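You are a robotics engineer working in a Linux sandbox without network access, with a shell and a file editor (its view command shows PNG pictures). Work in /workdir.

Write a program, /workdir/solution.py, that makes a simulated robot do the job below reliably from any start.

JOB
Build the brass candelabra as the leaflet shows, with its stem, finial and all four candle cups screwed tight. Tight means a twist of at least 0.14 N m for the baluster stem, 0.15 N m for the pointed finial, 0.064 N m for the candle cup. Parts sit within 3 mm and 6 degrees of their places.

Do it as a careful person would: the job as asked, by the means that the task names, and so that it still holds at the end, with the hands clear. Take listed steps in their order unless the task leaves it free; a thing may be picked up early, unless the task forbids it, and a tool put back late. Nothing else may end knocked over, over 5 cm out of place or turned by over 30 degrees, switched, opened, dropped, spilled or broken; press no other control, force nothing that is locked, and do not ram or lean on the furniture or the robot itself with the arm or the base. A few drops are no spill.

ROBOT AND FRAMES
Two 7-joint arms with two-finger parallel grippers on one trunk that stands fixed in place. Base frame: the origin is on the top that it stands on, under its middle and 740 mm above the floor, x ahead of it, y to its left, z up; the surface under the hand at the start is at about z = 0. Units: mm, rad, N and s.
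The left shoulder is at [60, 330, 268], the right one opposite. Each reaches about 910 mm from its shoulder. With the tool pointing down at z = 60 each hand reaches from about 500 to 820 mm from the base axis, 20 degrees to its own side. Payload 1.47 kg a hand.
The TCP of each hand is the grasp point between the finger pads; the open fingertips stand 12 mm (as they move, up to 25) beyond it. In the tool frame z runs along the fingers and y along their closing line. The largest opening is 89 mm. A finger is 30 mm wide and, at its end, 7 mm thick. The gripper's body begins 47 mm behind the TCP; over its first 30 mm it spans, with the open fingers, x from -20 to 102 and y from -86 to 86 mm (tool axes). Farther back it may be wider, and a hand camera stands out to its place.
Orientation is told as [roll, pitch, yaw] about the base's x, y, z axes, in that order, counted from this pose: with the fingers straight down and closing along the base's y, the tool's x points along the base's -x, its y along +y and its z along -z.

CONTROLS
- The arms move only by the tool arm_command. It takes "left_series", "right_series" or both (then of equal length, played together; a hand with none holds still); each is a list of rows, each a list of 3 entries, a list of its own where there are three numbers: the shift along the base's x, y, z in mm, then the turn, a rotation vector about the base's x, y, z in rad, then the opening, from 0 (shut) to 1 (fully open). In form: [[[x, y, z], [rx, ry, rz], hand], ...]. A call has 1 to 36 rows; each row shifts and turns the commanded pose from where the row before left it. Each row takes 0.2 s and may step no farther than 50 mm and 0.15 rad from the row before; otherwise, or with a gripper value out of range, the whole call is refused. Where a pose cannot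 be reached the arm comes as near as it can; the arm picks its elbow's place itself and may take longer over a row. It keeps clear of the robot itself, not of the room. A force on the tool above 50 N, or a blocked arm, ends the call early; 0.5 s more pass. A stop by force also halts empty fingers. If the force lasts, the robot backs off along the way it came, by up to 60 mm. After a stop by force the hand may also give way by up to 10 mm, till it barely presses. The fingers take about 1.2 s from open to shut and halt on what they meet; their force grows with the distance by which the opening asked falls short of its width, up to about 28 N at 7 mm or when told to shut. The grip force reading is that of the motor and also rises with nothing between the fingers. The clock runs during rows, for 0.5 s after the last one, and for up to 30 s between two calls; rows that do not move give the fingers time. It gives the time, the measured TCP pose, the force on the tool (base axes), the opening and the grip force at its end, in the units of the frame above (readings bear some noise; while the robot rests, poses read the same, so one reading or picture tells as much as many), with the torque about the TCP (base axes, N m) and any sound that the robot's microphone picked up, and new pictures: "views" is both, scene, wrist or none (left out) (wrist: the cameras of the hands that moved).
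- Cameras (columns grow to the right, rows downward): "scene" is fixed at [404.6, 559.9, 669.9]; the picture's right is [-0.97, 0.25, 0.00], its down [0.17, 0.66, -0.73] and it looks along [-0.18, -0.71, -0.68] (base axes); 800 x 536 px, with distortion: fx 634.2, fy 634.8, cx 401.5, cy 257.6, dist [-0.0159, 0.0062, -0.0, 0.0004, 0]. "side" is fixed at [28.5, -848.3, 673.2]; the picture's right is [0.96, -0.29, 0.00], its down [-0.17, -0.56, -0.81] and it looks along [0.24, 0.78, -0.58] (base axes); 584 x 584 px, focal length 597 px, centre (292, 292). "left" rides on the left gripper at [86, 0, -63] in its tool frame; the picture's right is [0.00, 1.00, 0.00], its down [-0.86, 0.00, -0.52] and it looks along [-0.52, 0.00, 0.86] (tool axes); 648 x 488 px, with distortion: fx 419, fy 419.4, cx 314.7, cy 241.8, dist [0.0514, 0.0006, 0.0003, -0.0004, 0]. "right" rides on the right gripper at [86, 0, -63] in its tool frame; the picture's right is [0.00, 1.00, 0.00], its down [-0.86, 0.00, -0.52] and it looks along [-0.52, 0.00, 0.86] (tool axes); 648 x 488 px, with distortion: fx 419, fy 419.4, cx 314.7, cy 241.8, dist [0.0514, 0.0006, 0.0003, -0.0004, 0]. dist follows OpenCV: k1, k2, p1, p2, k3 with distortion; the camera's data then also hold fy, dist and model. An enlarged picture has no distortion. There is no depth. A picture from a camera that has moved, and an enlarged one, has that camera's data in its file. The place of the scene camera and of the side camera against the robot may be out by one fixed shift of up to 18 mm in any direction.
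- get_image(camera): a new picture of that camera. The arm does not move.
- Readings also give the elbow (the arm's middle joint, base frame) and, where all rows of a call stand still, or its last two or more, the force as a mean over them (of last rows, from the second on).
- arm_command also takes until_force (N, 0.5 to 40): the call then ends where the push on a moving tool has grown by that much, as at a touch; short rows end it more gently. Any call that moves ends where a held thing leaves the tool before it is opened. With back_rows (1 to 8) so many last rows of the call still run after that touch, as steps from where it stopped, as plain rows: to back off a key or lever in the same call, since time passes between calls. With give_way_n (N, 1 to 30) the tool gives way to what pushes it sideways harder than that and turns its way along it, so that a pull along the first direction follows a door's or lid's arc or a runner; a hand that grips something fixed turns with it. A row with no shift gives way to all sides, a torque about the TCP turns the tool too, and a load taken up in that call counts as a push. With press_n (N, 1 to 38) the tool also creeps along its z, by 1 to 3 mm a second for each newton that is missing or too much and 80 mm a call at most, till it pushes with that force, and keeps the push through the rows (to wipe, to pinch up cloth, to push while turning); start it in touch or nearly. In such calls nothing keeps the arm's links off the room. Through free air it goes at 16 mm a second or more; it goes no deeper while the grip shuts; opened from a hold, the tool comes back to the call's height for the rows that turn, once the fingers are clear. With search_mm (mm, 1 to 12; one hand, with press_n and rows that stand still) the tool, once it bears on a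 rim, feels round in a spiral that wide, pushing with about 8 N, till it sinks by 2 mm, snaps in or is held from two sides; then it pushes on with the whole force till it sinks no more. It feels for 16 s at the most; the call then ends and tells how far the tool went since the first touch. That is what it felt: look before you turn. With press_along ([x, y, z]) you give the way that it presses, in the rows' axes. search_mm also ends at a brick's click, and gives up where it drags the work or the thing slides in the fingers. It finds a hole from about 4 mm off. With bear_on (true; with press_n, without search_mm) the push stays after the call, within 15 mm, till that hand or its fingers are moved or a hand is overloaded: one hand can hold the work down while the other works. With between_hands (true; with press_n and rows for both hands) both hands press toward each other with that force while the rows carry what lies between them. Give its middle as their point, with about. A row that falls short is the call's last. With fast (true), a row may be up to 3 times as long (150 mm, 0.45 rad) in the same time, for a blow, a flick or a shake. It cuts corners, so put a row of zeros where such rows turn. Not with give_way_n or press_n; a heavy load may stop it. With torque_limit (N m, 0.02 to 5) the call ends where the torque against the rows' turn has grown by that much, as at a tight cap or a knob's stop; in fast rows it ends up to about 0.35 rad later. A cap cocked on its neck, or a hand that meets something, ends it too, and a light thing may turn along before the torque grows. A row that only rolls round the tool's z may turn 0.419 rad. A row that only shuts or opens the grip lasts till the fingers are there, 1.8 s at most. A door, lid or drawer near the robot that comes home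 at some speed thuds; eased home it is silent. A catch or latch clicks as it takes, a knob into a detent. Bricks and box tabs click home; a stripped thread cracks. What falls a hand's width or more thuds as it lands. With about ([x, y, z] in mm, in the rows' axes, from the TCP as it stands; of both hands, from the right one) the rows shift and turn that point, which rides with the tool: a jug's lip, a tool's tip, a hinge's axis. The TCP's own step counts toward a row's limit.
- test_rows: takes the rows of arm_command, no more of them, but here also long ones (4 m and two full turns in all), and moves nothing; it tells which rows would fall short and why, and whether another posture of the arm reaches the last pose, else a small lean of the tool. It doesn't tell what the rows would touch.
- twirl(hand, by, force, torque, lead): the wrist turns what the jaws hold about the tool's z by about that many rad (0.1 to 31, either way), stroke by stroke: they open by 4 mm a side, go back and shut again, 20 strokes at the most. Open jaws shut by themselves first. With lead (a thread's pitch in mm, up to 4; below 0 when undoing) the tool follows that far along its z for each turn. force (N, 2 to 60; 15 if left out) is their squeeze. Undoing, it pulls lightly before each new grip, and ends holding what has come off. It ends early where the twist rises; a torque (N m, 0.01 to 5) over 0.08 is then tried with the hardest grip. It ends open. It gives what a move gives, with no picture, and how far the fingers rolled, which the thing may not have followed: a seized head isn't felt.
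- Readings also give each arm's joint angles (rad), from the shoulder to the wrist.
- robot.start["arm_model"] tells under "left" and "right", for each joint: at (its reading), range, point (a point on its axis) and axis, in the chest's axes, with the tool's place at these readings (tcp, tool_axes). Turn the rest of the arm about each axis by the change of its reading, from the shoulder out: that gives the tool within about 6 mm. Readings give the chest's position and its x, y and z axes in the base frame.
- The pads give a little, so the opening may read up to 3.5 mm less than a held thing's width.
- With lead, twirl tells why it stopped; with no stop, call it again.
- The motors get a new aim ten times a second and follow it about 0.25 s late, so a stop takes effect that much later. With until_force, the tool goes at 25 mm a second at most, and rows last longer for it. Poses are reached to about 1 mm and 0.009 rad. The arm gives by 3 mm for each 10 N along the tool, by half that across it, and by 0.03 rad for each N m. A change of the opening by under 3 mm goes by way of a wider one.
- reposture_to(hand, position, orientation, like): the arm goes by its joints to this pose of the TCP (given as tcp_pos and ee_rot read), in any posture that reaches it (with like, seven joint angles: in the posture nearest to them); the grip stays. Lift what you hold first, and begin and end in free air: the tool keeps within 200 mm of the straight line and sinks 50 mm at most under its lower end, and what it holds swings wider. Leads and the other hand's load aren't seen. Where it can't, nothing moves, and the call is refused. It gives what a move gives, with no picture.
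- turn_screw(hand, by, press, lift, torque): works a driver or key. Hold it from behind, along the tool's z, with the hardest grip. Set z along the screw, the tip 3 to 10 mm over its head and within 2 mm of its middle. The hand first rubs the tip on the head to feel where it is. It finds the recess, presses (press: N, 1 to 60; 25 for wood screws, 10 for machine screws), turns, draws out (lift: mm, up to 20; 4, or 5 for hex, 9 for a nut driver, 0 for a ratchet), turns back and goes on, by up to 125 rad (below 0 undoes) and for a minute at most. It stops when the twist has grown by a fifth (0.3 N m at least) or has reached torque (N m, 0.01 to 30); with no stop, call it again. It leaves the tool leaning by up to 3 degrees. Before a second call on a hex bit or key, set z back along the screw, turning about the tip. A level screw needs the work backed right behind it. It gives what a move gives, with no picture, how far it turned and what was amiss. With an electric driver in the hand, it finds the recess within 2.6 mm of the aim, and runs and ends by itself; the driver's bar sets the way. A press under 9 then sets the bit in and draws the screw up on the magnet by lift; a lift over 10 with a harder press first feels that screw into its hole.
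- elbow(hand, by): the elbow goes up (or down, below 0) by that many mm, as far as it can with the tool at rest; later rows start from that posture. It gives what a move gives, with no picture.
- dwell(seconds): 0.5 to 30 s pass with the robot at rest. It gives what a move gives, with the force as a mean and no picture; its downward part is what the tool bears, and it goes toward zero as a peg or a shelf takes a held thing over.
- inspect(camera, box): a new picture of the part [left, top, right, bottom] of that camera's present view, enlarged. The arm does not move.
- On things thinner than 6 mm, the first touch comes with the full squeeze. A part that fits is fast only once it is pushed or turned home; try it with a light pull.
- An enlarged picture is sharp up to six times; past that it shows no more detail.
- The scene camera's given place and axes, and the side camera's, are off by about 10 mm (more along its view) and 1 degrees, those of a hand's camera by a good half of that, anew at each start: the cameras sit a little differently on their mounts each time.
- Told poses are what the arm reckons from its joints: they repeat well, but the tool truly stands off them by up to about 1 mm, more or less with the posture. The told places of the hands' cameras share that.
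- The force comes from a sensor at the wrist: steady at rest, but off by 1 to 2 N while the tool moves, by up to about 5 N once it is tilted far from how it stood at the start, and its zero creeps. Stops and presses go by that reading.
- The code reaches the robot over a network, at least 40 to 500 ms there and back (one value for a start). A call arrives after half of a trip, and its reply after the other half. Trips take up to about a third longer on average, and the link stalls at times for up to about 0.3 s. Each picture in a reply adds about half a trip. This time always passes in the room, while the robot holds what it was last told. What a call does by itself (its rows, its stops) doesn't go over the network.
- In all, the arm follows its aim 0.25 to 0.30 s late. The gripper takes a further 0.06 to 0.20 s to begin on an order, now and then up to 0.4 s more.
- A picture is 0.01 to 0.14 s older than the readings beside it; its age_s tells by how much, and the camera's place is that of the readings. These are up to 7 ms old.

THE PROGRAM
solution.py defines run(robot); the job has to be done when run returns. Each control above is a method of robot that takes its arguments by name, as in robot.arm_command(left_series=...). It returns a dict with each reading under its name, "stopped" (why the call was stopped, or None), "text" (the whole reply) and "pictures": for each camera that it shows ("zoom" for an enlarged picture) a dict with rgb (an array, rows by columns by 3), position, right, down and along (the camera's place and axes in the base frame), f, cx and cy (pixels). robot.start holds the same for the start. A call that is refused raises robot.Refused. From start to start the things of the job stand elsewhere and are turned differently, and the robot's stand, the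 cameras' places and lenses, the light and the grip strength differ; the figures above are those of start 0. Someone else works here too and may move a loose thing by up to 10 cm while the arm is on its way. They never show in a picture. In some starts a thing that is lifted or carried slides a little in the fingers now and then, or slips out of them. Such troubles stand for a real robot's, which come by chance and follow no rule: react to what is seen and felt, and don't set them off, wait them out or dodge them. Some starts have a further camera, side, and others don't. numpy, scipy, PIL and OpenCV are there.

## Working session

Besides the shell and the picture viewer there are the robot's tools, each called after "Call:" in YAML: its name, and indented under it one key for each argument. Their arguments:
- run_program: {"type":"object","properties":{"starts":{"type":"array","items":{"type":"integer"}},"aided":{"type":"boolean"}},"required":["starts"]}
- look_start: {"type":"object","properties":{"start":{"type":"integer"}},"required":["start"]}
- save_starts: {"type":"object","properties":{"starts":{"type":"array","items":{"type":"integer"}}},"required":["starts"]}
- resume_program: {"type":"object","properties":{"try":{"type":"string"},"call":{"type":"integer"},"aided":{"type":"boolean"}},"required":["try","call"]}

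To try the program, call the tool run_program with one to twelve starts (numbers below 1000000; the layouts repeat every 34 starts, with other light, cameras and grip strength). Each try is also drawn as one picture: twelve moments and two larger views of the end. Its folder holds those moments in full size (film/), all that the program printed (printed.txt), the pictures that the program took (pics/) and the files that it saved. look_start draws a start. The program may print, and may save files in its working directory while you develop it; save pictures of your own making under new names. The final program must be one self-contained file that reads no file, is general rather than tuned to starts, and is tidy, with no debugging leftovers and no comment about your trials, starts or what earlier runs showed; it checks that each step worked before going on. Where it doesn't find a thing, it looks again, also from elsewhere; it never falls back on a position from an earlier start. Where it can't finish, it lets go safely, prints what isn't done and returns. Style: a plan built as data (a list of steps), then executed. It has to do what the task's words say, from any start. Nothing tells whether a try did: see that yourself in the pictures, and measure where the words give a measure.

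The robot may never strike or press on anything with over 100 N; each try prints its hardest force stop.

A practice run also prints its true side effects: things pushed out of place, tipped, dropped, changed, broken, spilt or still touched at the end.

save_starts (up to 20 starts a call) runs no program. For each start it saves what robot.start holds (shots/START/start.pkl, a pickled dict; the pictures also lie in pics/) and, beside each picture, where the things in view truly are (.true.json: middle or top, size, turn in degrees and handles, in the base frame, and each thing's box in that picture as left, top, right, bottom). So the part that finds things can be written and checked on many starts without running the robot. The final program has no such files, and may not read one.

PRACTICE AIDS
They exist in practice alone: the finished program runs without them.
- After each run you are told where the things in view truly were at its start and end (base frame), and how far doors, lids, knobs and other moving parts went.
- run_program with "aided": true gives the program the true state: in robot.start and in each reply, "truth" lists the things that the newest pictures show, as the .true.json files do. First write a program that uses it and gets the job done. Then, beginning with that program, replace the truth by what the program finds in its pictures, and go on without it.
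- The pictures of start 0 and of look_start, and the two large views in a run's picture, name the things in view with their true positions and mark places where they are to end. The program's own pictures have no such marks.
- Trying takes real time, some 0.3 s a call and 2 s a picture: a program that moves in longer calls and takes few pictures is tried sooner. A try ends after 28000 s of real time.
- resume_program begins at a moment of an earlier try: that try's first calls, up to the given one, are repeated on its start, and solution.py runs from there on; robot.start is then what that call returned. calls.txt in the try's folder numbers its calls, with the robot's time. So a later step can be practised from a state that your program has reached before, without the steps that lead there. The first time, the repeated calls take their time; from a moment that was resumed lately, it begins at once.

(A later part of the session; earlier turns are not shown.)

```bash
cd /workdir && cat src/c_kin.py src/d_view.py
```

```text
# ---------------------------------------------------------------- kinematics

class Chain:
    """Forward and inverse kinematics of one arm, for many poses at once."""

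    def __init__(self, start, side):
        model, chest = start["arm_model"][side], np.array(start["chest position"])
        self.at, self.limits = np.array(model["at"]), np.array(model["range"]).T
        self.points, self.axes = np.array(model["point"]) + chest, unit(np.array(model["axis"]))
        self.tool = pose(np.array(model["tcp"]) + chest, nearest_rotation(np.array(model["tool_axes"]).T))
        self.cross = np.array([np.cross(np.eye(3), axis) for axis in self.axes])
        self.shoulder = self.points[0]

    def forward(self, joints):
        """Tool poses, and the point and axis of every joint."""
        count = len(joints)
        rotation, origin = np.tile(np.eye(3), (count, 1, 1)), np.zeros((count, 3))
        points, axes = np.empty((count, 7, 3)), np.empty((count, 7, 3))
        for i, cross in enumerate(self.cross):
            points[:, i], axes[:, i] = rotation @ self.points[i] + origin, rotation @ self.axes[i]
            by = (joints[:, i] - self.at[i])[:, None, None]
            rotation = rotation @ (np.eye(3) + np.sin(by) * cross + (1 - np.cos(by)) * (cross @ cross))
            origin = points[:, i] - rotation @ self.points[i]
        frames = np.tile(np.eye(4), (count, 1, 1))
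        frames[:, :3, :3], frames[:, :3, 3] = rotation, origin
        return frames @ self.tool, points, axes

    def solve(self, frames, seeds, steps=20):
        """Newton's method from the seeds, whose third joint is kept; gives the joints and whether each pose was reached."""
        joints = np.array(seeds, float)
        for _ in range(steps):
            tools, points, axes = self.forward(joints)
            error = np.c_[(frames[:, :3, 3] - tools[:, :3, 3]) / 300,
                          rotation_vector(frames[:, :3, :3] @ tools[:, :3, :3].transpose(0, 2, 1))]
            jacobian = np.concatenate([np.cross(axes, tools[:, None, :3, 3] - points) / 300, axes], 2)
            jacobian[:, 2] = 0
            if np.abs(error).max() < 1e-3:
                break
            normal = jacobian.transpose(0, 2, 1) @ jacobian + 2e-4 * np.eye(6)
            change = (jacobian @ np.linalg.solve(normal, error[..., None]))[..., 0]
            joints += change / np.maximum(1, np.abs(change).max(1, keepdims=True) / 0.5)
            joints[:, 0::2] = (joints[:, 0::2] + np.pi) % (2 * np.pi) - np.pi
        inside = ((joints > self.limits[0] + 0.06) & (joints < self.limits[1] - 0.06)).all(1)
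        return joints, inside & (np.abs(error).max(1) < 2e-3)

    def strain(self, joints):
        """How awkward postures are: the plain one has the elbow up and the wrist unturned."""
        margin = np.minimum(joints - self.limits[0], self.limits[1] - joints)
        return (0.6 * np.abs(joints[:, 2]) + 0.5 * np.abs(joints[:, 4])
                + 4 * np.maximum(0, 0.35 - margin).sum(1) + 2 * np.maximum(0, joints[:, 3] - 2.6))

    def solve_anew(self, frames):
        """Several postures for each pose, from seeds with the elbow and the wrist set differently, and which of them reach it."""
        wrists = frames[:, :3, 3] - 220 * frames[:, :3, 2] - self.shoulder
        seeds = np.tile([[-0.7 * elbow, 0, elbow, 1.3, wrist, bend, 0.0] for elbow, wrist, bend in
                         ((0, 0, 1.2), (0, 1.5, 1), (0, -1.5, 1), (0, 0, -1), (0.7, 0, 1.2), (-0.7, 0, 1.2))], (len(frames), 1, 1))
        seeds[..., 0] += self.axes[0, 2] * np.arctan2(wrists[:, 1], wrists[:, 0])[:, None]
        frames, seeds, shape = np.repeat(frames, seeds.shape[1], 0), seeds.reshape(-1, 7), seeds.shape
        tools, _, axes = self.forward(seeds)
        seeds[:, 6] = np.arctan2((np.cross(tools[:, :3, 0], frames[:, :3, 0]) * axes[:, 6]).sum(1), (tools * frames)[:, :3, 0].sum(1))
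        joints, reached = self.solve(frames, seeds)
        return joints.reshape(shape), reached.reshape(shape[:2])

    def posture(self, frame):
        """The least awkward posture that reaches a pose."""
        joints, reached = self.solve_anew(frame[None])
        return joints[0, np.argmin(self.strain(joints[0]) + 100 * ~reached[0])]

    def links(self, joints):
        """Centres of balls that fill the arm's links, for each posture."""
        _, points, axes = self.forward(joints)
        forearm = axes[:, 4] * np.sign(((points[:, 3] - points[:, 4]) * axes[:, 4]).sum(1))[:, None]
        corners = [points[:, 1], points[:, 2], points[:, 3], points[:, 4] + 260 * forearm, points[:, 4], points[:, 6]]
        return np.stack([a + share * (b - a) for (a, b), count in zip(itertools.pairwise(corners), (5, 1, 2, 5, 2))
                         for share in np.arange(1, count + 1) / count], 1)


# ---------------------------------------------------------------- pictures

CAMERA_ON_TOOL = pose((86, 0, -63), nearest_rotation(np.array([[0, 1, 0], [-0.8564, 0, -0.5163], [-0.5163, 0, 0.8564]]).T))


def ramp(values, low, high):
    return np.clip((np.float32(values) - low) / (high - low), 0, 1)


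class Lens:
    """What is learnt about a hand camera: how it really sits on its mount, and its colour cast."""

    def __init__(self):
        self.mount = np.eye(4)
        self.offsets = []
        self.table_tint = np.zeros(2)
        self.beside_fingers = None

    def remount(self, error):
        self.mount = pose(error[:3], turn(np.array(error[3:]) / 1000))


class View:
    """An undistorted picture, with the pose of the tool that took it."""

    def __init__(self, picture, lens, tcp):
        self.lens = lens
        self.screens = self.load = np.zeros((0, 3))  # points on what stands in the way, and on what the hand holds
        self.focal = np.array([picture["f"], picture.get("fy", picture["f"])])
        self.centre = np.array([picture["cx"], picture["cy"]])
        self.rgb = np.ascontiguousarray(picture["rgb"])
        if "dist" in picture:
            matrix = np.r_[np.c_[np.diag(self.focal), self.centre], [Z]]
            maps = cv2.initUndistortRectifyMap(matrix, np.array(picture["dist"], float), None, matrix,
                                               self.rgb.shape[1::-1], cv2.CV_32FC1)
            self.rgb = cv2.remap(self.rgb, *maps, cv2.INTER_LINEAR, borderMode=cv2.BORDER_REPLICATE)
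        self.size = np.array(self.rgb.shape[1::-1])
        axes = nearest_rotation(np.array([picture["right"], picture["down"], picture["along"]]).T)
        tool = pose(picture["position"], axes) @ inverse(CAMERA_ON_TOOL)
        lens.offsets.append(tcp - tool[:3, 3])
        self.tool = shifted(tool, np.mean(lens.offsets, 0))

    @property
    def camera(self):
        return self.tool @ CAMERA_ON_TOOL @ self.lens.mount

    def project(self, points):
        local = apply(inverse(self.camera).astype(points.dtype), points)
        return (local[..., :2] / np.maximum(local[..., 2:], 1) * self.focal + self.centre).astype(np.float32)

    def sample(self, image, points):
        pixels = self.project(points)
        return cv2.remap(image, pixels.reshape(len(points), -1, 2), None, cv2.INTER_LINEAR).reshape(*points.shape[:-1], -1)

    def sees(self, points):
        pixels = self.project(points)
        return ((pixels > 10) & (pixels < self.size - 11)).all(-1)

    def cropped(self, point, radius):
        """The part of the view round a point."""
        middle, half = self.project(point), radius * self.pixels_per_mm(point) + 14
        low, high = np.clip([middle - half, middle + half], 0, self.size).astype(int)
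        part = copy.copy(self)
        part.rgb, part.centre, part.size = self.rgb[low[1]:high[1], low[0]:high[0]], self.centre - low, high - low
        return part

    def hues(self):
        """Redness and yellowness of every pixel, relative to the table's."""
        logs = np.log(cv2.GaussianBlur(self.rgb.astype(np.float32), (0, 0), 0.8) + 6)
        return logs[..., :2] - logs[..., 1:] - np.float32(self.lens.table_tint)

    def brass(self):
        """How much each pixel looks like brass, glare included (0 to 1)."""
        red, yellow = self.hues().transpose(2, 0, 1)
        needed = 0.55 * np.maximum(red, 0) * ramp(-np.float32(self.rgb[..., 0]), -235, -170)
        hue = ramp(yellow - needed, 0.03, 0.14) * ramp(self.rgb[..., 1], 22, 42) * ramp(red, -0.1, -0.03)
        return np.maximum(hue, ramp(self.rgb[..., 0], 225, 245))

    def table(self):
        """How much each pixel looks like the bare table (0 to 1)."""
        return (1 - ramp(np.linalg.norm(self.hues(), axis=2), 0.07, 0.12)) * ramp(self.rgb[..., 1], 25, 45)

    def rays(self, pixels):
        return np.c_[(pixels - self.centre) / self.focal, np.ones(len(pixels))]

    def pixels_per_mm(self, point):
        return self.focal[0] / length(point - self.camera[:3, 3])


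def shared_marks(views):
    """Marks that two views both show: the views' numbers and the two sight lines, in their cameras' axes."""
    sift, matcher = cv2.SIFT_create(1000, contrastThreshold=0.008, enable_precise_upscale=True), cv2.BFMatcher()
    features = []
    for view in views:
        grey = np.uint8(255 * np.sqrt(cv2.cvtColor(view.rgb, cv2.COLOR_RGB2GRAY) / 255))
        spots, descriptors = sift.detectAndCompute(grey, None)
        features.append((unit(view.rays(cv2.KeyPoint_convert(spots))), descriptors))
    owners, rays = [], []
    for i, j in itertools.combinations(range(len(views)), 2):
        matches = sorted((best.distance / second.distance, best.queryIdx, best.trainIdx)
                         for best, second in matcher.knnMatch(features[i][1], features[j][1], k=2))
        for ratio, first, second in matches[:60]:
            if ratio < 0.75:
                owners.append((i, j))
                rays.append((features[i][0][first], features[j][0][second]))
    return np.array(owners), np.array(rays)


def crossing(views, owners, rays):
    """How far each pair of sight lines miss each other, and the height where they pass."""
    cameras = np.array([view.camera for view in views])[owners]
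    origins, lines = cameras[..., :3, 3], (cameras[..., :3, :3] @ rays[..., None])[..., 0]
    base, normal = origins[:, 1] - origins[:, 0], np.cross(lines[:, 0], lines[:, 1])
    reach = (np.cross(base, lines[:, 1]) * normal).sum(1) / (normal ** 2).sum(1)
    return (base * unit(normal)).sum(1) * 400 / np.maximum(reach, 100), origins[:, 0, 2] + reach * lines[:, 0, 2]


def finger_distance(views):
    """Each pixel's distance from the outline of the fingers (negative on them): they alone are dark in every view."""
    grey = np.mean([np.sqrt(cv2.cvtColor(view.rgb, cv2.COLOR_RGB2GRAY) / 255) for view in views], 0)
    lower = grey[len(grey) * 3 // 4:]
    dark = grey < (np.quantile(lower, 0.15) + np.quantile(lower, 0.8)) / 2
    labels = ndimage.label(ndimage.binary_opening(dark, iterations=2))[0]
    dark = np.isin(labels, 1 + np.argsort(np.bincount(labels.ravel())[1:])[-2:])
    return np.where(dark, 0.5 - ndimage.distance_transform_edt(dark), ndimage.distance_transform_edt(~dark) - 0.5)


def finger_outline():
    """Points on the edges that outline the open fingers, in the tool's frame."""
    edges = (((12, 43.7, 10.5), (-11, 43.7, 10.5)), ((-12.9, 43.7, 7), (-12.9, 43.7, -4)),
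             ((16, 48, 10.5), (16, 50.5, 10.5)), ((16, 51.1, 10), (16, 51.1, 3)))
    points = np.concatenate([np.linspace(start, end, 8) for start, end in edges])
    return np.concatenate([points, points * [1, -1, 1]])


def calibrate(lens, views):
    """Finds how the camera sits: sight lines to one mark have to meet, and the fingers have to be where it sees them."""
    owners, rays = shared_marks(views)
    distance, fingers = finger_distance(views), apply(views[0].tool, finger_outline())
    lens.beside_fingers = np.float32(distance > 4)

    def misfit(error):
        lens.remount(error)
        local = apply(inverse(views[0].camera), fingers)
        pixels = local[:, :2] / local[:, 2:] * views[0].focal + views[0].centre
        off = ndimage.map_coordinates(distance, pixels.T[::-1], order=1, mode="nearest")
        off *= ramp((views[0].size - pixels).min(1), 2, 12)
        return np.r_[off, crossing(views, owners, rays)[0], 0.05 * error]

    error = np.zeros(6)
    for loss, scale in (("soft_l1", 5), ("cauchy", 2), ("cauchy", 0.8)):
        miss, height = crossing(views, owners, rays)
        likely = (np.abs(miss) < 5 * scale + 5) & (height > -40) & (height < 250)
        owners, rays = owners[likely], rays[likely]
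        error = least_squares(misfit, error, loss=loss, f_scale=scale).x
        lens.remount(error)
    return error


def learn_table_tint(lens, views):
    """The commonest hue in the views is the table's."""
    hues = np.concatenate([view.hues()[::6, ::6].reshape(-1, 2) for view in views])
    greenish = hues[hues[:, 0] < np.quantile(hues[:, 0], 0.5)]
    lens.table_tint = lens.table_tint + np.median(greenish, 0)
```

```bash
cd /workdir && cat src/e_fit.py src/f_find.py src/g_ground.py
```

```text
# ---------------------------------------------------------------- fitting a shape to the edges in pictures

def visible_edges(shape, frame, view):
    """Points on the edges that the view shows, the direction across each, and which of them are outlines."""
    eye = apply(inverse(frame), view.camera[:3, 3])
    middle, along, left, right = shape.edges.transpose(1, 0, 2)
    sight = unit(eye - middle)
    facing = np.c_[(left * sight).sum(1), (right * sight).sum(1)]
    outline = facing[:, 0] * facing[:, 1] < 0
    shown = outline | (shape.sharp & (facing > 0).all(1))
    middle, along, sight, outward = middle[shown], along[shown], sight[shown], (left + right)[shown]
    across = np.where(shape.sharp[shown, None], np.cross(along, sight), outward - sight * (outward * sight).sum(1)[:, None])
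    across = unit(across) * np.where((across * outward).sum(1) < 0, -1, 1)[:, None]
    points = apply(frame, middle)

    cell = 1.6 * view.pixels_per_mm(frame[:3, 3])
    everything = np.concatenate([points, apply(frame, shape.points - 1.7 * shape.normals), view.screens])
    cells = np.clip(view.project(everything), 0, view.size) // cell @ [1, view.size[0] // cell + 1]
    cells, depth = cells.astype(int), np.linalg.norm(everything - view.camera[:3, 3], axis=1)
    nearest, count = np.full(cells.max() + 1, np.inf), len(points)
    np.minimum.at(nearest, cells[count:], depth[count:])
    keep = np.flatnonzero((depth[:count] < nearest[cells[:count]] + 4) & view.sees(points))
    keep = keep[np.unique((middle[keep] // 1.5).astype(int), axis=0, return_index=True)[1]]
    return points[keep], across[keep] @ frame[:3, :3].T, outline[shown][keep]


def edge_marks(view, image, points, across, outline, reach):
    """The strongest changes met across each edge point: how far off they are (mm), and how strong (0 to 1)."""
    step = max(1 / view.pixels_per_mm(points[0]), reach / 30)
    offsets = np.arange(-int(reach / step) - 4, int(reach / step) + 5) * step
    sideways = np.cross(across, unit(points - view.camera[:3, 3]))
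    lines = points[:, None] + offsets[:, None] * across[:, None]
    profile = np.mean([view.sample(image, lines + shift * sideways[:, None]) for shift in (-0.5, -0.17, 0.17, 0.5)], 0)
    slope = np.linalg.norm(ndimage.gaussian_filter1d(profile[..., :3], 1.0, axis=1, order=1), axis=2)
    drop = np.roll(profile[..., 3], 3, 1) - np.roll(profile[..., 3], -3, 1)
    drop = np.where(outline[:, None], np.maximum(drop, 0), np.maximum(np.abs(drop), 0.25))
    before, after = np.roll(slope, 1, 1), np.roll(slope, -1, 1)
    strength = (slope > before) * (slope >= after) * slope ** 2 / (slope ** 2 + 0.012 ** 2) * (0.15 + 0.85 * drop)
    strength[:, :3] = strength[:, -3:] = 0
    place = offsets + step * (after - before) / (2 * np.maximum(2 * slope - before - after, 1e-9))
    best = np.argsort(-strength, axis=1)[:, :4]
    return np.take_along_axis(place, best, 1), np.take_along_axis(strength, best, 1)


def edge_image(view):
    return np.dstack([np.sqrt(view.rgb / np.float32(255)), view.brass()])


def fit(shape, frame, views, slack, axes=np.eye(3), reach=(5, 2, 1), play=0.3):
    """Moves a shape onto its edges in the views; gives its pose and the share of its edges that were found.

    slack: how far it may shift along (mm) and turn about (degrees) the axes; play: how far a view may be off (mm).
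    """
    images = [edge_image(view) for view in views]
    stiffness = 1 / np.r_[slack[:3], np.radians(slack[3:]), np.full(2 * len(views), play)] ** 2
    moved, support = np.zeros(len(stiffness)), 0.0
    for width in reach:
        centre, rows, marks = apply(frame, shape.middle), [], []
        for k, (view, image) in enumerate(zip(views, images)):
            points, across, outline = visible_edges(shape, frame, view)
            if len(points) > 10:
                row = np.zeros((len(points), len(stiffness)))
                row[:, :6] = np.c_[across @ axes, np.cross(points - centre, across) @ axes]
                row[:, 6 + 2 * k:8 + 2 * k] = across @ view.camera[:3, :2]
                rows.append(row)
                marks.append(edge_marks(view, image, points, across, outline, width + play))
        if not rows:
            return frame, 0.0
        rows, (places, strengths) = np.concatenate(rows), np.concatenate(marks, 1)
        change = np.r_[np.zeros(6), moved[6:]]
        moved[6:] = 0
        for blur in np.geomspace(width / 2, max(width / 5, play * 0.7), 12):
            pull = strengths * np.exp(-0.5 * ((places - (rows @ change)[:, None]) / blur) ** 2)
            weight = pull / (pull.sum(1, keepdims=True) + 0.3) / (3 * blur) ** 2
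            normal = rows.T @ (rows * weight.sum(1, keepdims=True)) + np.diag(stiffness)
            change = np.linalg.solve(normal, rows.T @ (weight * places).sum(1) - stiffness * moved)
        moved += change
        frame = shifted(turned(frame, axes @ change[3:6], centre), axes @ change[:3])
        support = float(pull.max(1).mean())
    return frame, support



# ---------------------------------------------------------------- finding the parts

WORK_AREA = np.array([[-40, -500], [680, 660]])
COUNTS = {"foot": 1, "stem": 1, "pan": 4, "hub": 1, "finial": 1, "cup": 4, "arm": 4}
USUAL_RATING = {"foot": 0.056, "stem": 0.125, "pan": 0.082, "hub": 0.072, "finial": 0.2, "cup": 0.125, "arm": 0.14}
PEG_TOP = 16.0


def laid_flat(view, image, height, step):
    """The image as it falls on a level plane over the work area, in cells of `step` mm (x down, y across)."""
    camera = inverse(view.camera)
    to_camera = np.c_[step * camera[:3, 1], step * camera[:3, 0], apply(camera, np.r_[WORK_AREA[0], height])]
    scale = image.shape[1] / view.size[0]
    to_pixels = np.r_[np.c_[np.diag(view.focal) * scale, (view.centre + 0.5) * scale - 0.5], [Z]] @ to_camera
    size = (np.diff(WORK_AREA, axis=0)[0, ::-1] // step).astype(int)
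    return cv2.warpPerspective(image, to_pixels, size, flags=cv2.INTER_LINEAR | cv2.WARP_INVERSE_MAP)


class BrassVolume:
    """For every small cell over the table, the share of the views that see brass through it."""

    STEP, LOW = 2.0, np.r_[WORK_AREA[0], -6]

    def __init__(self, views):
        votes = []
        for view in views:
            brass = cv2.morphologyEx(view.brass(), cv2.MORPH_CLOSE, np.ones((3, 3)))
            weight = (0.5 + 0.5 * np.maximum(brass, view.table())) * view.lens.beside_fingers
            votes.append(np.uint8(255 * np.dstack([brass * weight, weight])))
        levels = []
        for height in np.arange(self.LOW[2], 150, self.STEP):
            total = sum(laid_flat(view, vote, height, self.STEP).astype(np.uint16) for view, vote in zip(views, votes))
            levels.append(np.uint8(total[..., 0] * np.float32(250) / (total[..., 1] + 130)))
        self.cells = np.stack(levels, -1)

    def at(self, points):
        index = np.moveaxis((points - np.float32(self.LOW)) / self.STEP + 0.5, -1, 0).astype(np.intp)
        return self.cells.ravel()[np.ravel_multi_index(index, self.cells.shape, mode="clip")] / np.float32(250)

    def seeds(self):
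        return np.argwhere(self.cells[::2, ::2, ::2] > 120) * 2 * self.STEP + self.LOW

    def erase(self, shape, frame):
        """Takes a part that has been found out of the volume."""
        seeds = np.argwhere(self.cells > 60)
        seeds = seeds[np.linalg.norm(seeds * self.STEP + self.LOW - apply(frame, shape.middle), axis=1) < shape.span]
        explained = shape.distance(apply(inverse(frame), seeds * self.STEP + self.LOW)) < 3
        self.cells[tuple(seeds[explained].T)] = 60

    def match(self, shape, rotations, positions, count):
        """How well each pose fits: brass inside the shape and none just outside it."""
        scores = []
        probes = np.float32([shape.inside[:count], shape.outside[:count]]).reshape(-1, 3)
        for i in range(0, len(positions), 2000):
            points = probes @ np.float32(rotations[i:i + 2000]).transpose(0, 2, 1) + np.float32(positions[i:i + 2000, None])
            values = self.at(points).reshape(len(points), 2, -1).mean(2)
            sunk = np.maximum(-points[:, :points.shape[1] // 2, 2].min(1) - 2, 0)
            scores.append(values[:, 0] - values[:, 1] - 0.02 * sunk)
        return np.concatenate(scores)

    def climb(self, shape, frame, freedom, random):
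        """Improves a pose by random trials; freedom scales the three shifts and the three turns."""
        centre, rotation = apply(frame, shape.middle), frame[:3, :3]
        for size in np.geomspace(3, 0.6, 7):
            trials = random.normal(size=(60, 6)) * freedom * size * np.r_[1, 1, 1, [3 / shape.span] * 3]
            trials[0] = 0
            rotations = turn(trials[:, 3:]) @ rotation
            scores = self.match(shape, rotations, centre + trials[:, :3] - rotations @ shape.middle, 300)
            best = trials[np.argsort(-scores)[:5]].mean(0)
            centre, rotation = centre + best[:3], turn(best[3:]) @ rotation
        return float(scores.max()), pose(centre - rotation @ shape.middle, rotation)

    def upright_poses(self, kind):
        seeds = self.seeds()
        spots = np.unique(seeds[seeds[:, 2] < 40, :2], axis=0)
        positions = np.concatenate([np.c_[spots, np.full(len(spots), z)] for z in ((0, PEG_TOP) if kind == "pan" else (0,))])
        return np.broadcast_to(np.eye(3), (len(positions), 3, 3)), positions

    def tumbled_poses(self, kind, random):
        """For the cells that stand out most in each patch of the table, the turns that suit them best."""
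        shape, seeds = SHAPES[kind], self.seeds()
        seeds = seeds[(seeds[:, 2] > 0) & (seeds[:, 2] < 60)]
        ring = 0.6 * shape.girth * np.array([turn(Z * k * np.pi / 4) @ X for k in range(8)])
        standing_out = self.at(seeds) - self.at(seeds[:, None] + ring).mean(1)
        seeds = seeds[np.argsort(-standing_out)[:np.sum(standing_out > 0.1)]]
        patch = seeds[:, :2] // 16 @ [1, 1000]
        seeds = seeds[np.sort(np.concatenate([np.flatnonzero(patch == label)[:6] for label in np.unique(patch)] + [[]]).astype(int))[:900]]
        turns = Rotation.random(4000 if kind == "arm" else 400, rng=random).as_matrix()
        probes = np.float32((shape.inside[:16] - shape.heart) @ turns.transpose(0, 2, 1))
        best = np.array([np.argsort(-self.at(probes + np.float32(seed)).sum(1))[:30] for seed in seeds], int).ravel()
        return turns[best], np.repeat(seeds, 30, 0) - turns[best] @ shape.heart

    def candidates(self, kind, upright, wanted):
        """The best distinct poses for a kind of part, standing upright or lying anyhow, with their scores."""
        shape, random = SHAPES[kind], np.random.default_rng(0)
        rotations, positions = self.upright_poses(kind) if upright else self.tumbled_poses(kind, random)
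        if not len(positions):
            return []
        freedom = np.array([1, 1, 0, 0, 0, 0] if upright else [1] * 6)
        best = distinct(kind, self.match(shape, rotations, positions, 100), rotations, positions, 14, wanted * (2 if upright else 8))
        scores, frames = map(np.array, zip(*(self.climb(shape, pose(positions[i], rotations[i]), freedom, random) for i in best)))
        return [(scores[i], frames[i]) for i in distinct(kind, scores, frames[:, :3, :3], frames[:, :3, 3], 10, wanted)]


def distinct(kind, scores, rotations, positions, apart, count):
    """The numbers of the best poses, leaving out those that are much like a better one."""
    marks = np.array([(0, 0, 0), (ARM_REACH, 0, 58), (55, 0, 4)] if kind == "arm" else [(0, 0, 0), (0, 0, max(SHAPES[kind].height, 30))])
    marks = marks @ rotations.transpose(0, 2, 1) + positions[:, None]
    left, chosen = np.argsort(-scores), []
    while len(left) and len(chosen) < count:
        chosen.append(left[0])
        left = left[np.linalg.norm(marks[left] - marks[left[0]], axis=2).max(1) > apart]
    return chosen


@dataclass(eq=False)
class Part:
    kind: str
    frame: np.ndarray
    support: float = 0.0
    mounted: bool = False

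    @property
    def shape(self):
        return SHAPES[self.kind]

    @property
    def centre(self):
        return apply(self.frame, self.shape.middle)

    @property
    def skin(self):
        return apply(self.frame, self.shape.skin)

    @property
    def tilt(self):
        return angle(self.frame[:3, 2], Z)

    def overlaps(self, other):
        if length(self.centre - other.centre) > (self.shape.span + other.shape.span) / 2:
            return False
        return any((first.shape.distance(apply(inverse(first.frame), second.skin)) < 1.5).mean() > 0.22
                   for first, second in ((self, other), (other, self)))


def views_of(part, views):
    """Cut-outs of up to eight views that show the part clear of the fingers, the closest first."""
    probes = part.skin[:20, None]
    shown = [view for view in views if view.sees(probes).all() and view.sample(view.lens.beside_fingers, probes).min() > 0.5]
    shown.sort(key=lambda view: -view.pixels_per_mm(part.centre))
    return [view.cropped(part.centre, 0.8 * part.shape.span + 10) for view in shown[:8]]


def best_fit(kind, frame, views, slack, **options):
    """Fits a part to the views, trying several turns where its holes or scallops make that matter."""
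    repeat, tries = {"hub": (np.pi / 2, 5), "pan": (np.pi / 6, 2)}.get(kind, (0, 1))
    starts = [frame @ pose(rotation=turn(Z * repeat * k / tries)) for k in range(tries)]
    return Part(kind, *max((fit(SHAPES[kind], start, views, slack, **options) for start in starts), key=lambda fitted: fitted[1]))


def find_parts(views, wanted, known=()):
    """Looks in the views for so many parts of each kind, apart from the known ones; the plainest are taken first."""
    volume, found = BrassVolume(views), []
    for part in known:
        volume.erase(part.shape, part.frame)
    for (upright, needed), kind in itertools.product(((True, 0.55), (False, 0.6), (False, 0.55), (True, 0.4), (False, 0.4)), wanted):
        missing = wanted[kind] - sum(part.kind == kind for part in found)
        if not missing or (upright and kind == "arm"):
            continue
        rated = []
        for score, frame in volume.candidates(kind, upright, missing + 3):
            slack = (2, 2, 1, 0.1, 0.1, 10) if upright else (2, 2, 3, 5, 5, 5)
            part = best_fit(kind, frame, views_of(Part(kind, frame), views), slack, reach=(4, 2), play=0.6)
            rated.append((score * part.support / USUAL_RATING[kind], part))
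        for rating, part in sorted(rated, key=lambda entry: -entry[0]):
            if DEBUG is not None:
                DEBUG.append((rating, part))
            if missing and rating > needed and not any(part.overlaps(other) for other in [*known, *found]):
                found.append(part)
                volume.erase(part.shape, part.frame)
                missing -= 1
    return found


# ---------------------------------------------------------------- everything else on the table

POSTS = (((60, 330), 50, 330), ((60, -330), 50, 330), ((0, 0), 52, 330))  # the robot's own: place, radius, height


def plane_sweep(views, levels, step):
    """For each level and cell: how many views see it, the share that see bare table through it, and how their colours differ."""
    images = []
    for view in views:
        table, light = view.table(), np.log(cv2.GaussianBlur(np.float32(view.rgb[..., 1]), (0, 0), 1.2) + 6)
        light -= np.median(light[table > 0.5]) if table.mean() > 0.02 else np.median(light)
        colour = np.dstack([cv2.GaussianBlur(view.hues(), (0, 0), 1) * np.float32([3, 2]),
                            3.1 * light - 2.5 * cv2.GaussianBlur(light, (0, 0), 4)])
        image = np.dstack([colour, (colour ** 2).sum(2), table, np.ones_like(table)]) * view.lens.beside_fingers[..., None]
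        images.append(cv2.resize(image, None, fx=0.5, fy=0.5, interpolation=cv2.INTER_AREA))
    result = []
    for height in levels:
        total = sum(laid_flat(view, image, height, step) for view, image in zip(views, images))
        count = np.maximum(total[..., 5], 1)
        spread = (total[..., 3] - (total[..., :3] ** 2).sum(2) / count + 0.15) / np.maximum(count - 1, 0.3)
        result.append((count, total[..., 4] / count, cv2.blur(np.sqrt(np.maximum(spread, 0)), (3, 3))))
    return np.moveaxis(result, 1, 0)


class Ground:
    """A height map of what stands on the table besides the parts."""

    STEP = 4.0

    def __init__(self, views, parts):
        levels = np.r_[0:60:4, 60:270:8]
        count, bare, spread = plane_sweep(views, levels, self.STEP)
        solid = np.cumprod((bare[1:] < 0.15) & (count[1:] > 1.5), axis=0).sum(0)
        hull = ndimage.median_filter(levels[np.cumprod(bare[1:] < 0.15, axis=0).sum(0)], 3)
        spread += 0.0002 * levels[:, None, None] + (np.arange(len(levels))[:, None, None] > solid)
        heights = ndimage.median_filter(levels[np.where(spread.min(0) < 0.45, spread.argmin(0), solid)], 3)
        tall = ndimage.binary_dilation(cv2.blur(np.float32(heights > 80), (15, 15)) > 0.3, iterations=6)
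        heights = np.where(tall, hull, heights)

        self.places = grid(*map(np.arange, heights.shape)) * self.STEP + WORK_AREA[0]
        covered = cKDTree(np.concatenate([part.skin[:, :2] for part in parts] + [[(-1e3, 0)]])).query(self.places)[0] < 7
        heights = heights[tuple(ndimage.distance_transform_edt(covered, return_distances=False, return_indices=True))]
        self.heights = np.where(covered, ndimage.minimum_filter(heights, 3), heights)
        unsure = (count[0] < 2.5) | (self.places[..., 0] < 10)
        for place, radius, _ in POSTS:
            unsure |= np.linalg.norm(self.places - place, axis=2) < radius + 30
        self.heights[unsure] = 0
        self.room = self.STEP * ndimage.distance_transform_edt(~unsure & ~ndimage.binary_opening(self.heights > 2))
        lowest = ndimage.minimum_filter(self.heights, 3)
        self.points = np.concatenate([np.insert(self.places[(self.heights >= z) & (lowest <= z)], 2, z, 1)[::1 if z < 50 else 3]
                                      for z in levels[2:]])

    def at(self, values, places):
        index = np.moveaxis((np.asarray(places)[..., :2] - WORK_AREA[0]) / self.STEP, -1, 0)
        return ndimage.map_coordinates(values, index, order=0, mode="nearest")
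```

```bash
cd /workdir && cat src/h_hand.py src/i_plan.py
```

```text
# ---------------------------------------------------------------- one arm with its gripper and camera

FULL_GAP = 89.0


class Setback(Exception):
    """A step did not work out, and may be tried again."""


class Slipped(Setback):
    """The part has left the fingers."""


def fingertip(gap):
    """How far the fingertips stand beyond the TCP."""
    return np.interp(gap, (0, 30, 48, 56, 70, 89), (25, 24.5, 22.5, 21.5, 18, 12))


def gripper_boxes(gap):
    """Boxes (lowest and highest corners) that hold the gripper, in the tool's frame folded onto y > 0; the fingers come first."""
    pad, tip = gap / 2, fingertip(gap)
    return np.float32([[(-15, pad, tip - 8), (15, pad + 8, tip)], [(-16, pad, tip - 44), (16, pad + 14, tip - 8)],
                       [(-15, pad, -35), (15, pad + 26, tip - 44)], [(-15, 8, -75), (15, 55 + 0.35 * gap, -35)],
                       [(-22, -1, -80), (22, 54, -45)], [(-38, -1, -165), (38, 54, -80)], [(-42, -1, -260), (42, 42, -165)],
                       [(72, -1, -104), (112, 17, -60)], [(36, -1, -130), (80, 16, -88)], [(-58, -1, -125), (-33, 16, -79)]])


def between(start, end, count):
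    """Poses evenly spaced from one pose (left out) to another."""
    shares = np.arange(1, count + 1)[:, None] / count
    frames = np.tile(np.eye(4), (count, 1, 1))
    frames[:, :3, 3] = start[:3, 3] + shares * (end - start)[:3, 3]
    frames[:, :3, :3] = turn(shares * rotation_vector(end[:3, :3] @ start[:3, :3].T)) @ start[:3, :3]
    return frames


def rows_through(frames, step):
    rows = []
    for start, end in itertools.pairwise(frames):
        shift, twist = (end - start)[:3, 3], rotation_vector(end[:3, :3] @ start[:3, :3].T)
        count = int(max(length(shift) / step, length(twist) / 0.14)) + 1
        rows += [(shift / count, twist / count)] * count
    return rows


class Hand:
    STILL = (np.zeros(3), np.zeros(3))

    def __init__(self, robot, side):
        self.robot, self.side, self.outward = robot, side, 1 if side == "left" else -1
        self.chain, self.lens = Chain(robot.start, side), Lens()
        self.opening, self.parked, self.presents = 1.0, False, False
        self.held, self.hold = None, None  # the part in the fingers, and its pose in the tool's frame
        self.read(robot.start)

    def read(self, reply):
        position, angles, self.force, self.torque, self.gap, self.joints = (
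            np.array(reply[f"{self.side}_{name}"], float)
            for name in ("tcp_pos", "ee_rot", "force", "wrist_torque", "finger_gap", "joint angles"))
        self.tool = pose(position, Rotation.from_euler("xyz", angles).as_matrix() @ TOOL_DOWN)
        self.stopped = reply.get("stopped")
        if self.held:
            self.held.frame = self.tool @ self.hold
        trace(self, reply)  # DEV

    def series(self, rows):
        return {f"{self.side}_series": [[shift.tolist(), twist.tolist(), self.opening] for shift, twist in rows]}

    def command(self, rows, **options):
        """Plays the rows (shift, turn); tells whether they ran to their end."""
        self.parked = False
        for first in range(0, len(rows), 36):
            self.read(self.robot.arm_command(**self.series(rows[first:first + 36]), **options))
            self.check_hold()
            if self.stopped:
                return False
        return True

    def check_hold(self):
        stopped = self.stopped
        if self.held and stopped and "changed by" not in stopped and "torque" not in stopped:
            self.read(self.robot.dwell(seconds=1.2))
            self.stopped = stopped
        if self.held and self.gap < 2.5:
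            kind, self.held, self.presents = self.held.kind, None, False
            raise Slipped(f"the {kind} has slipped out of the fingers")

    def move(self, *frames, step=45.0, guard=None, settle=0):
        """Goes through the poses in straight lines; with a guard (N), a touch ends the move. Tells whether it arrived."""
        options = {"until_force": guard} if guard else {}
        ran = self.command(rows_through([self.tool, *frames], step) + [self.STILL] * settle, **options)
        return ran and self.is_at(frames[-1])

    def go(self, *frames, **options):
        if not self.move(*frames, **options):
            raise Setback(f"the {self.side} hand did not get there ({self.stopped or 'out of reach'})")

    def is_at(self, frame):
        return length((frame - self.tool)[:3, 3]) < 4 and length(rotation_vector(frame[:3, :3] @ self.tool[:3, :3].T)) < 0.04

    def can_move(self, *frames):
        rows = rows_through([self.tool, *frames], 45)
        if len(rows) > 36:
            rows = [((end - start)[:3, 3], rotation_vector(end[:3, :3] @ start[:3, :3].T))
                    for start, end in itertools.pairwise([self.tool, *frames])]
        text = self.robot.test_rows(**self.series(rows))["text"]
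        note("test", text[:200])  # DEV
        return "fall short" not in text

    def swing(self, frame, joints):
        """Goes to a pose by the joints; tells whether it arrived."""
        self.parked = False
        angles = Rotation.from_matrix(frame[:3, :3] @ TOOL_DOWN).as_euler("xyz")
        try:
            self.read(self.robot.reposture_to(hand=self.side, position=frame[:3, 3].tolist(), orientation=angles.tolist(),
                                              like=joints.tolist()))
        except self.robot.Refused as refusal:
            note("refused", refusal)  # DEV
            return False
        self.check_hold()
        return self.is_at(frame)

    def set_gap(self, gap):
        self.opening = float(np.clip(gap / FULL_GAP, 0, 1))
        self.command([self.STILL])

    def let_go(self, gap):
        self.held, self.presents = None, False
        self.set_gap(gap)

    def roll(self, by, step=0.41, lead=0.0, axis=None, **options):
        """Rolls the tool about its z, going `lead` mm along it for each turn."""
        axis, count = self.tool[:3, 2] if axis is None else axis, int(abs(by) / step) + 1
        return self.command([(axis * lead * by / count / (2 * np.pi), axis * by / count)] * count + [self.STILL], **options)

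    def roll_room(self, way):
        """How far the last joint can roll the tool about its z (way 1) or back (way -1)."""
        _, _, axes = self.chain.forward(self.joints[None])
        way *= np.sign(axes[0, 6] @ self.tool[:3, 2])
        return float(self.chain.limits[1, 6] - way * self.joints[6])

    def view(self, point=None, radius=None):
        """A picture of the hand's camera, enlarged round a point if one is given."""
        if point is None:
            return View(self.robot.get_image(camera=self.side)["pictures"][self.side], self.lens, self.tool[:3, 3])
        whole = self.robot.start["pictures"][self.side]
        local, size = apply(inverse(self.tool @ CAMERA_ON_TOOL @ self.lens.mount), point), np.array(whole["rgb"].shape[1::-1])
        middle = local[:2] / max(local[2], 1) * whole["f"] + (whole["cx"], whole["cy"])
        half = size / 2 * np.clip(2 * radius * whole["f"] / max(local[2], 1) / size[1], 1 / 6, 1)
        middle = np.clip(middle, half, size - half)
        box = np.round([*(middle - half), *(middle + half)]).astype(int).tolist()
        return View(self.robot.inspect(camera=self.side, box=box)["pictures"]["zoom"], self.lens, self.tool[:3, 3])

    def surface(self, boxes, spacing):
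        """Points all through some of the gripper's boxes."""
        points = np.concatenate([grid(*(np.linspace(a, b, int((b - a) / spacing) + 2) for a, b in zip(low, high))).reshape(-1, 3)
                                 for low, high in gripper_boxes(float(self.gap))[boxes]])
        return apply(self.tool, np.concatenate([points, points * [1, -1, 1]]))


# ---------------------------------------------------------------- planning grasps and routes

SAFE_HEIGHT = 330.0
STEPS_ROUND = np.arange(24) * np.pi / 12


@dataclass(frozen=True)
class Pinch:
    """Where the pads may close on a part: across the axis through a point, the fingertips reaching `depth` past it."""
    point: tuple
    width: float
    depth: float
    axis: tuple = (0, 0, 1)
    sides: int = 24
    cost: float = 0.0
    firm: bool = True  # holds the part surely enough to fit it


PINCHES = {
    "foot": [Pinch((0, 0, 42), 7.6, 6.5)],
    "stem": [Pinch((0, 0, 104), 26, 26), Pinch((0, 0, 42), 29.6, 9, cost=3)],
    "hub": [Pinch((0, 0, 9), 55.8, 5)],
    "finial": [Pinch((0, 0, 41), 23.6, 10), Pinch((0, 0, 41), 23.6, 6, cost=1)],
    "pan": [Pinch((0, 0, 9), 47.5, 7), Pinch((0, 0, 9), 47.5, 3.5, cost=2)],
    "cup": [Pinch((0, 0, 33), 28, 13), Pinch((0, 0, 30), 27, 8, cost=1)],
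    "arm": [Pinch((24, 0, 26), 8.6, 7.5, sides=2), Pinch((21, 0, 28.5), 8.6, 3.5, sides=2, cost=1.5),
            Pinch((10, 0, 27), 11, 7, sides=2, cost=1.5), Pinch((32, 0, 18), 8.6, 4, axis=(0.68, 0, -0.73), cost=4),
            Pinch((ARM_REACH, 0, 44.5), 20, 6.5, cost=1.5, firm=False), Pinch((ARM_REACH, 0, 44.5), 20, 3.5, cost=2.5, firm=False)],
}


@dataclass(frozen=True, eq=False)
class Grasp:
    tool: np.ndarray  # the tool's pose in the part's frame
    pinch: Pinch

    @property
    def gap(self):
        """The opening with which the fingers come and go."""
        return self.pinch.width + (11 if self.pinch.width < 15 else 14)


def box_distances(frame, gap, points):
    """The distance of each point from the fingers (first row) and from the rest of the gripper; negative within."""
    local = np.float32(apply(inverse(frame), points))
    local[:, 1] = np.abs(local[:, 1])
    boxes = gripper_boxes(gap)[:, :, None]
    distances = np.maximum(boxes[:, 0] - local, local - boxes[:, 1]).max(2)
    return np.array([distances[:2].min(0), distances[2:].min(0)])


def grasps_of(part):
    """Every grasp on a part in which only the pads meet it; on a part that lies, one of them comes straight from above."""
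    grasps, up = [], part.frame[2, :3]
    for pinch in PINCHES[part.kind]:
        axis = unit(np.array(pinch.axis, float))
        first, tipped = Y, 0.0
        if pinch.sides > 2 and part.tilt > 0.3:
            first, tipped = unit(np.cross(axis, up)), angle(axis, up)
        for side, lean in itertools.product(np.arange(pinch.sides) * 2 * np.pi / pinch.sides, STEPS_ROUND):
            closing = turn(axis * side) @ first
            along = turn(closing * (lean + tipped * (1 if closing @ first > 0 else -1))) @ -axis
            tcp = pinch.point - along * (fingertip(pinch.width) - pinch.depth)
            grasp = Grasp(pose(tcp, np.c_[np.cross(closing, along), closing, along]), pinch)
            if along @ up < -0.45 and box_distances(grasp.tool, grasp.gap, part.shape.skin).min() > 1.5:
                grasps.append(grasp)
    return grasps


def lean_of(frame):
    return angle(frame[:3, 2], -Z)


def lean_cost(frame):
    """An upright tool is best; of a leaning one, the camera should be on top."""
    return 1.5 * lean_of(frame) + 1.5 * lean_of(frame) ** 2 + 2 * max(0, -frame[2, 0])


@dataclass
class Goal:
    """Where a part is to go: any of some poses, each with a cost."""
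    frames: list
    costs: np.ndarray = 0.0
    depth: float = 0.0  # how far the part goes down over a stud or into a hole
    exact: bool = False
    suits: object = lambda tool: True


@dataclass
class Route:
    """The way down to a tool pose: from a gate in free air, by a pose to look from."""
    hand: Hand
    gate: np.ndarray
    hover: np.ndarray
    end: np.ndarray
    joints: np.ndarray  # at the gate
    cost: float
    goal: np.ndarray = None  # the part's pose at the end


@dataclass
class Transfer:
    part: Part
    grasp: Grasp
    fetch: Route
    bring: Route
    cost: float


class Planner:
    """Rates tool poses and routes among the ground and some solids (sets of points)."""

    def __init__(self, ground, solids, dead_ends):
        self.dead_ends = dead_ends
        posts = [np.c_[place + radius * np.c_[np.cos(STEPS_ROUND), np.sin(STEPS_ROUND)], np.full(24, z)]
                 for place, radius, height in POSTS for z in range(10, height, 12)]
        self.hard = cKDTree(np.concatenate(solids + posts))
        self.soft = cKDTree(ground.points)
        self.room = cKDTree(np.concatenate(solids + [ground.points]))

    def crowding(self, frame, gap, load=None, gap_at_end=None):
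        """The cost of having the gripper (with the points of a load) at a pose; infinite where it would hit a part."""
        corners = np.concatenate([grid(*box.T).reshape(-1, 3) for box in gripper_boxes(gap)[:8]])
        corners[:8, 2] += fingertip(gap_at_end or gap) - fingertip(gap)
        heights = frame[2, 3] + corners[:, 0] * frame[2, 0] - np.abs(corners[:, 1] * frame[2, 1]) + corners[:, 2] * frame[2, 2]
        if heights[:16].min() < 1 or heights[16:].min() < 12:
            return np.inf
        cost = 0.0
        for tree, hit in ((self.hard, np.inf), (self.soft, 2.0)):
            near = tree.data[tree.query_ball_point(apply(frame, np.array([15, 0, -100])), 175)]
            if len(near):
                margins = box_distances(frame, gap, near) - np.array([[1.0], [5.0]])
                worst = margins.min()
                cost += 2 * max(0, 1 - max(worst, 0) / 8) ** 2 + (hit * (1 + np.sum(margins < -1) / 8) if worst < 0 else 0)
            if load is not None and tree.query(apply(frame, load), distance_upper_bound=5)[0].min() < 5:
                cost += 3 * hit
        return cost

    def posture_costs(self, hand, joints):
        """The cost of each posture: its strain, and how near the links come to the table, the things on it and the robot."""
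        links = hand.chain.links(joints)
        cost = hand.chain.strain(joints) + 4 * np.maximum(0, 0.3 - np.abs(joints[:, 5]))
        room = np.minimum(self.room.query(links[:, 5:], distance_upper_bound=100)[0], links[:, 5:, 2]).min(1)
        cost += np.where(room < 58, np.inf, np.maximum(0, 85 - room) / 10)
        for place, radius, height in POSTS:
            own = place[1] * hand.outward > 0
            apart = np.hypot(np.linalg.norm(links[:, 8:, :2] - place, axis=2), np.maximum(links[:, 8:, 2] - height, 0)).min(1)
            needed = 150 if own else 160 if place[1] else 110
            cost += np.where(apart < needed - 25, np.inf, np.maximum(0, needed + 15 - apart) / 8)
        return cost

    def postures(self, hand, frames):
        """The best posture for each tool pose, and its cost."""
        joints, reached = hand.chain.solve_anew(np.array(frames))
        costs = np.full(reached.shape, np.inf)
        if reached.any():
            costs[reached] = self.posture_costs(hand, joints[reached])
        for i, frame in enumerate(frames):
            if any(side == hand.side and length((frame - end)[:3, 3]) < 40 and (frame[:3, :3] * end[:3, :3]).sum() > 2.9
                   for side, end in self.dead_ends):
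                costs[i] = np.inf
        return joints[np.arange(len(frames)), costs.argmin(1)], costs.min(1)

    def follow(self, hand, start, end, joints, gap, load=None):
        """The posture after a straight move and the move's worst cost."""
        frames = between(start, end, int(max(length((end - start)[:3, 3]) / 30, angle(start[:3, 0], end[:3, 0]) / 0.3)) + 1)
        postures = []
        for frame in frames:
            solved, reached = hand.chain.solve(frame[None], joints[None], steps=8)
            if not reached[0] or np.abs(solved[0] - joints).max() > 0.8:
                return joints, np.inf
            joints = solved[0]
            postures.append(joints)
        return joints, self.posture_costs(hand, np.array(postures)).max() + max(self.crowding(frame, gap, load) for frame in frames)

    def route(self, hand, end, joints, gap, backs, load=None):
        """The first clear way out from a tool pose, backing off by one of the given shifts and then rising; or None."""
        for back in backs:
            hover = shifted(end, back)
            at_hover, cost = self.follow(hand, end, hover, joints, gap)
            if np.isinf(cost) or np.isinf(self.crowding(hover, gap, load)):
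                continue
            rise, inward = max(SAFE_HEIGHT - hover[2, 3], 1), unit((hand.chain.shoulder - hover[:3, 3]) * [1, 1, 0])
            for shift in (rise * Z, rise * Z - 0.5 * rise * end[:3, 2] * [1, 1, 0], rise * Z + 0.5 * rise * inward, rise * Z - 0.5 * rise * inward):
                at_gate, more = self.follow(hand, hover, shifted(hover, shift), at_hover, gap, load)
                if more < cost + 4:
                    return Route(hand, shifted(hover, shift), hover, end, at_gate, max(cost, more))
        return None

    def bring(self, hand, part, grasp, goal):
        """The cheapest route that brings a part, held with this grasp, down onto the goal; or None."""
        ends, load = np.array(goal.frames) @ grasp.tool, apply(inverse(grasp.tool), part.shape.skin[:150])
        joints, strains = self.postures(hand, ends)
        extras = goal.costs + np.array([0.6 * lean_cost(end) if goal.suits(end) else np.inf for end in ends])
        best, tries = None, 0
        for i in np.argsort(strains + extras):
            if np.isinf(strains[i] + extras[i]) or tries > 5 or (best and strains[i] + extras[i] > best.cost - 0.5):
                break
            crowding = self.crowding(ends[i], grasp.gap, gap_at_end=grasp.pinch.width)
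            if np.isfinite(crowding):
                tries += 1
                route = self.route(hand, ends[i], joints[i], grasp.gap, [(goal.depth + up) * Z for up in (55, 85, 30)], load)
                if route:
                    route.cost, route.goal = max(route.cost, strains[i] + crowding) + extras[i], goal.frames[i]
                    best = route if not best or route.cost < best.cost else best
        return best

    def transfer(self, hands, part, goal):
        """The cheapest way to take a part to a goal, or None."""
        picks = []
        for grasp in grasps_of(part):
            if grasp.pinch.firm or not goal.exact:
                at_goal = min((lean_cost(end) for end in np.array(goal.frames[:36]) @ grasp.tool if goal.suits(end)), default=np.inf)
                picks.append((grasp.pinch.cost + lean_cost(part.frame @ grasp.tool) + 0.6 * at_goal, 0.6 * at_goal, grasp))
        picks = sorted((pick for pick in picks if np.isfinite(pick[0])), key=lambda pick: pick[0])
        queue, best, order = [], None, itertools.count()
        for _ in range(40):
            while picks and (not queue or picks[0][0] < queue[0][0]):
                batch, picks = picks[:48], picks[48:]
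                batch = [(cost + self.crowding(part.frame @ grasp.tool, grasp.gap, gap_at_end=grasp.pinch.width), at_goal, grasp)
                         for cost, at_goal, grasp in batch]
                batch = [pick for pick in batch if np.isfinite(pick[0])]
                for hand in hands if batch else ():
                    postures = self.postures(hand, [part.frame @ grasp.tool for _, _, grasp in batch])
                    for (cost, at_goal, grasp), joints, strain in zip(batch, *postures):
                        if np.isfinite(strain):
                            heapq.heappush(queue, (cost + strain, next(order), strain, at_goal, hand, grasp, joints))
            if not queue or (best and queue[0][0] > best.cost - 1):
                break
            cost, _, strain, at_goal, hand, grasp, joints = heapq.heappop(queue)
            end, load = part.frame @ grasp.tool, apply(inverse(grasp.tool), part.shape.skin[:150])
            fetch = self.route(hand, end, joints, grasp.gap, [-back * end[:3, 2] for back in (130, 190, 80)], load)
            bring = fetch and self.bring(hand, part, grasp, goal)
            if bring:
                cost += 0.5 * max(0, fetch.cost - strain) + bring.cost - at_goal
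                best = Transfer(part, grasp, fetch, bring, cost) if not best or cost < best.cost else best
            if fetch and part.kind != "arm" and not (bring and part.kind == "hub"):
                queue = sorted(entry for entry in queue if entry[4] is not hand or entry[5].pinch is not grasp.pinch
                               or np.abs(entry[5].tool[2, :3] - grasp.tool[2, :3]).max() > 0.01)
        return best
```

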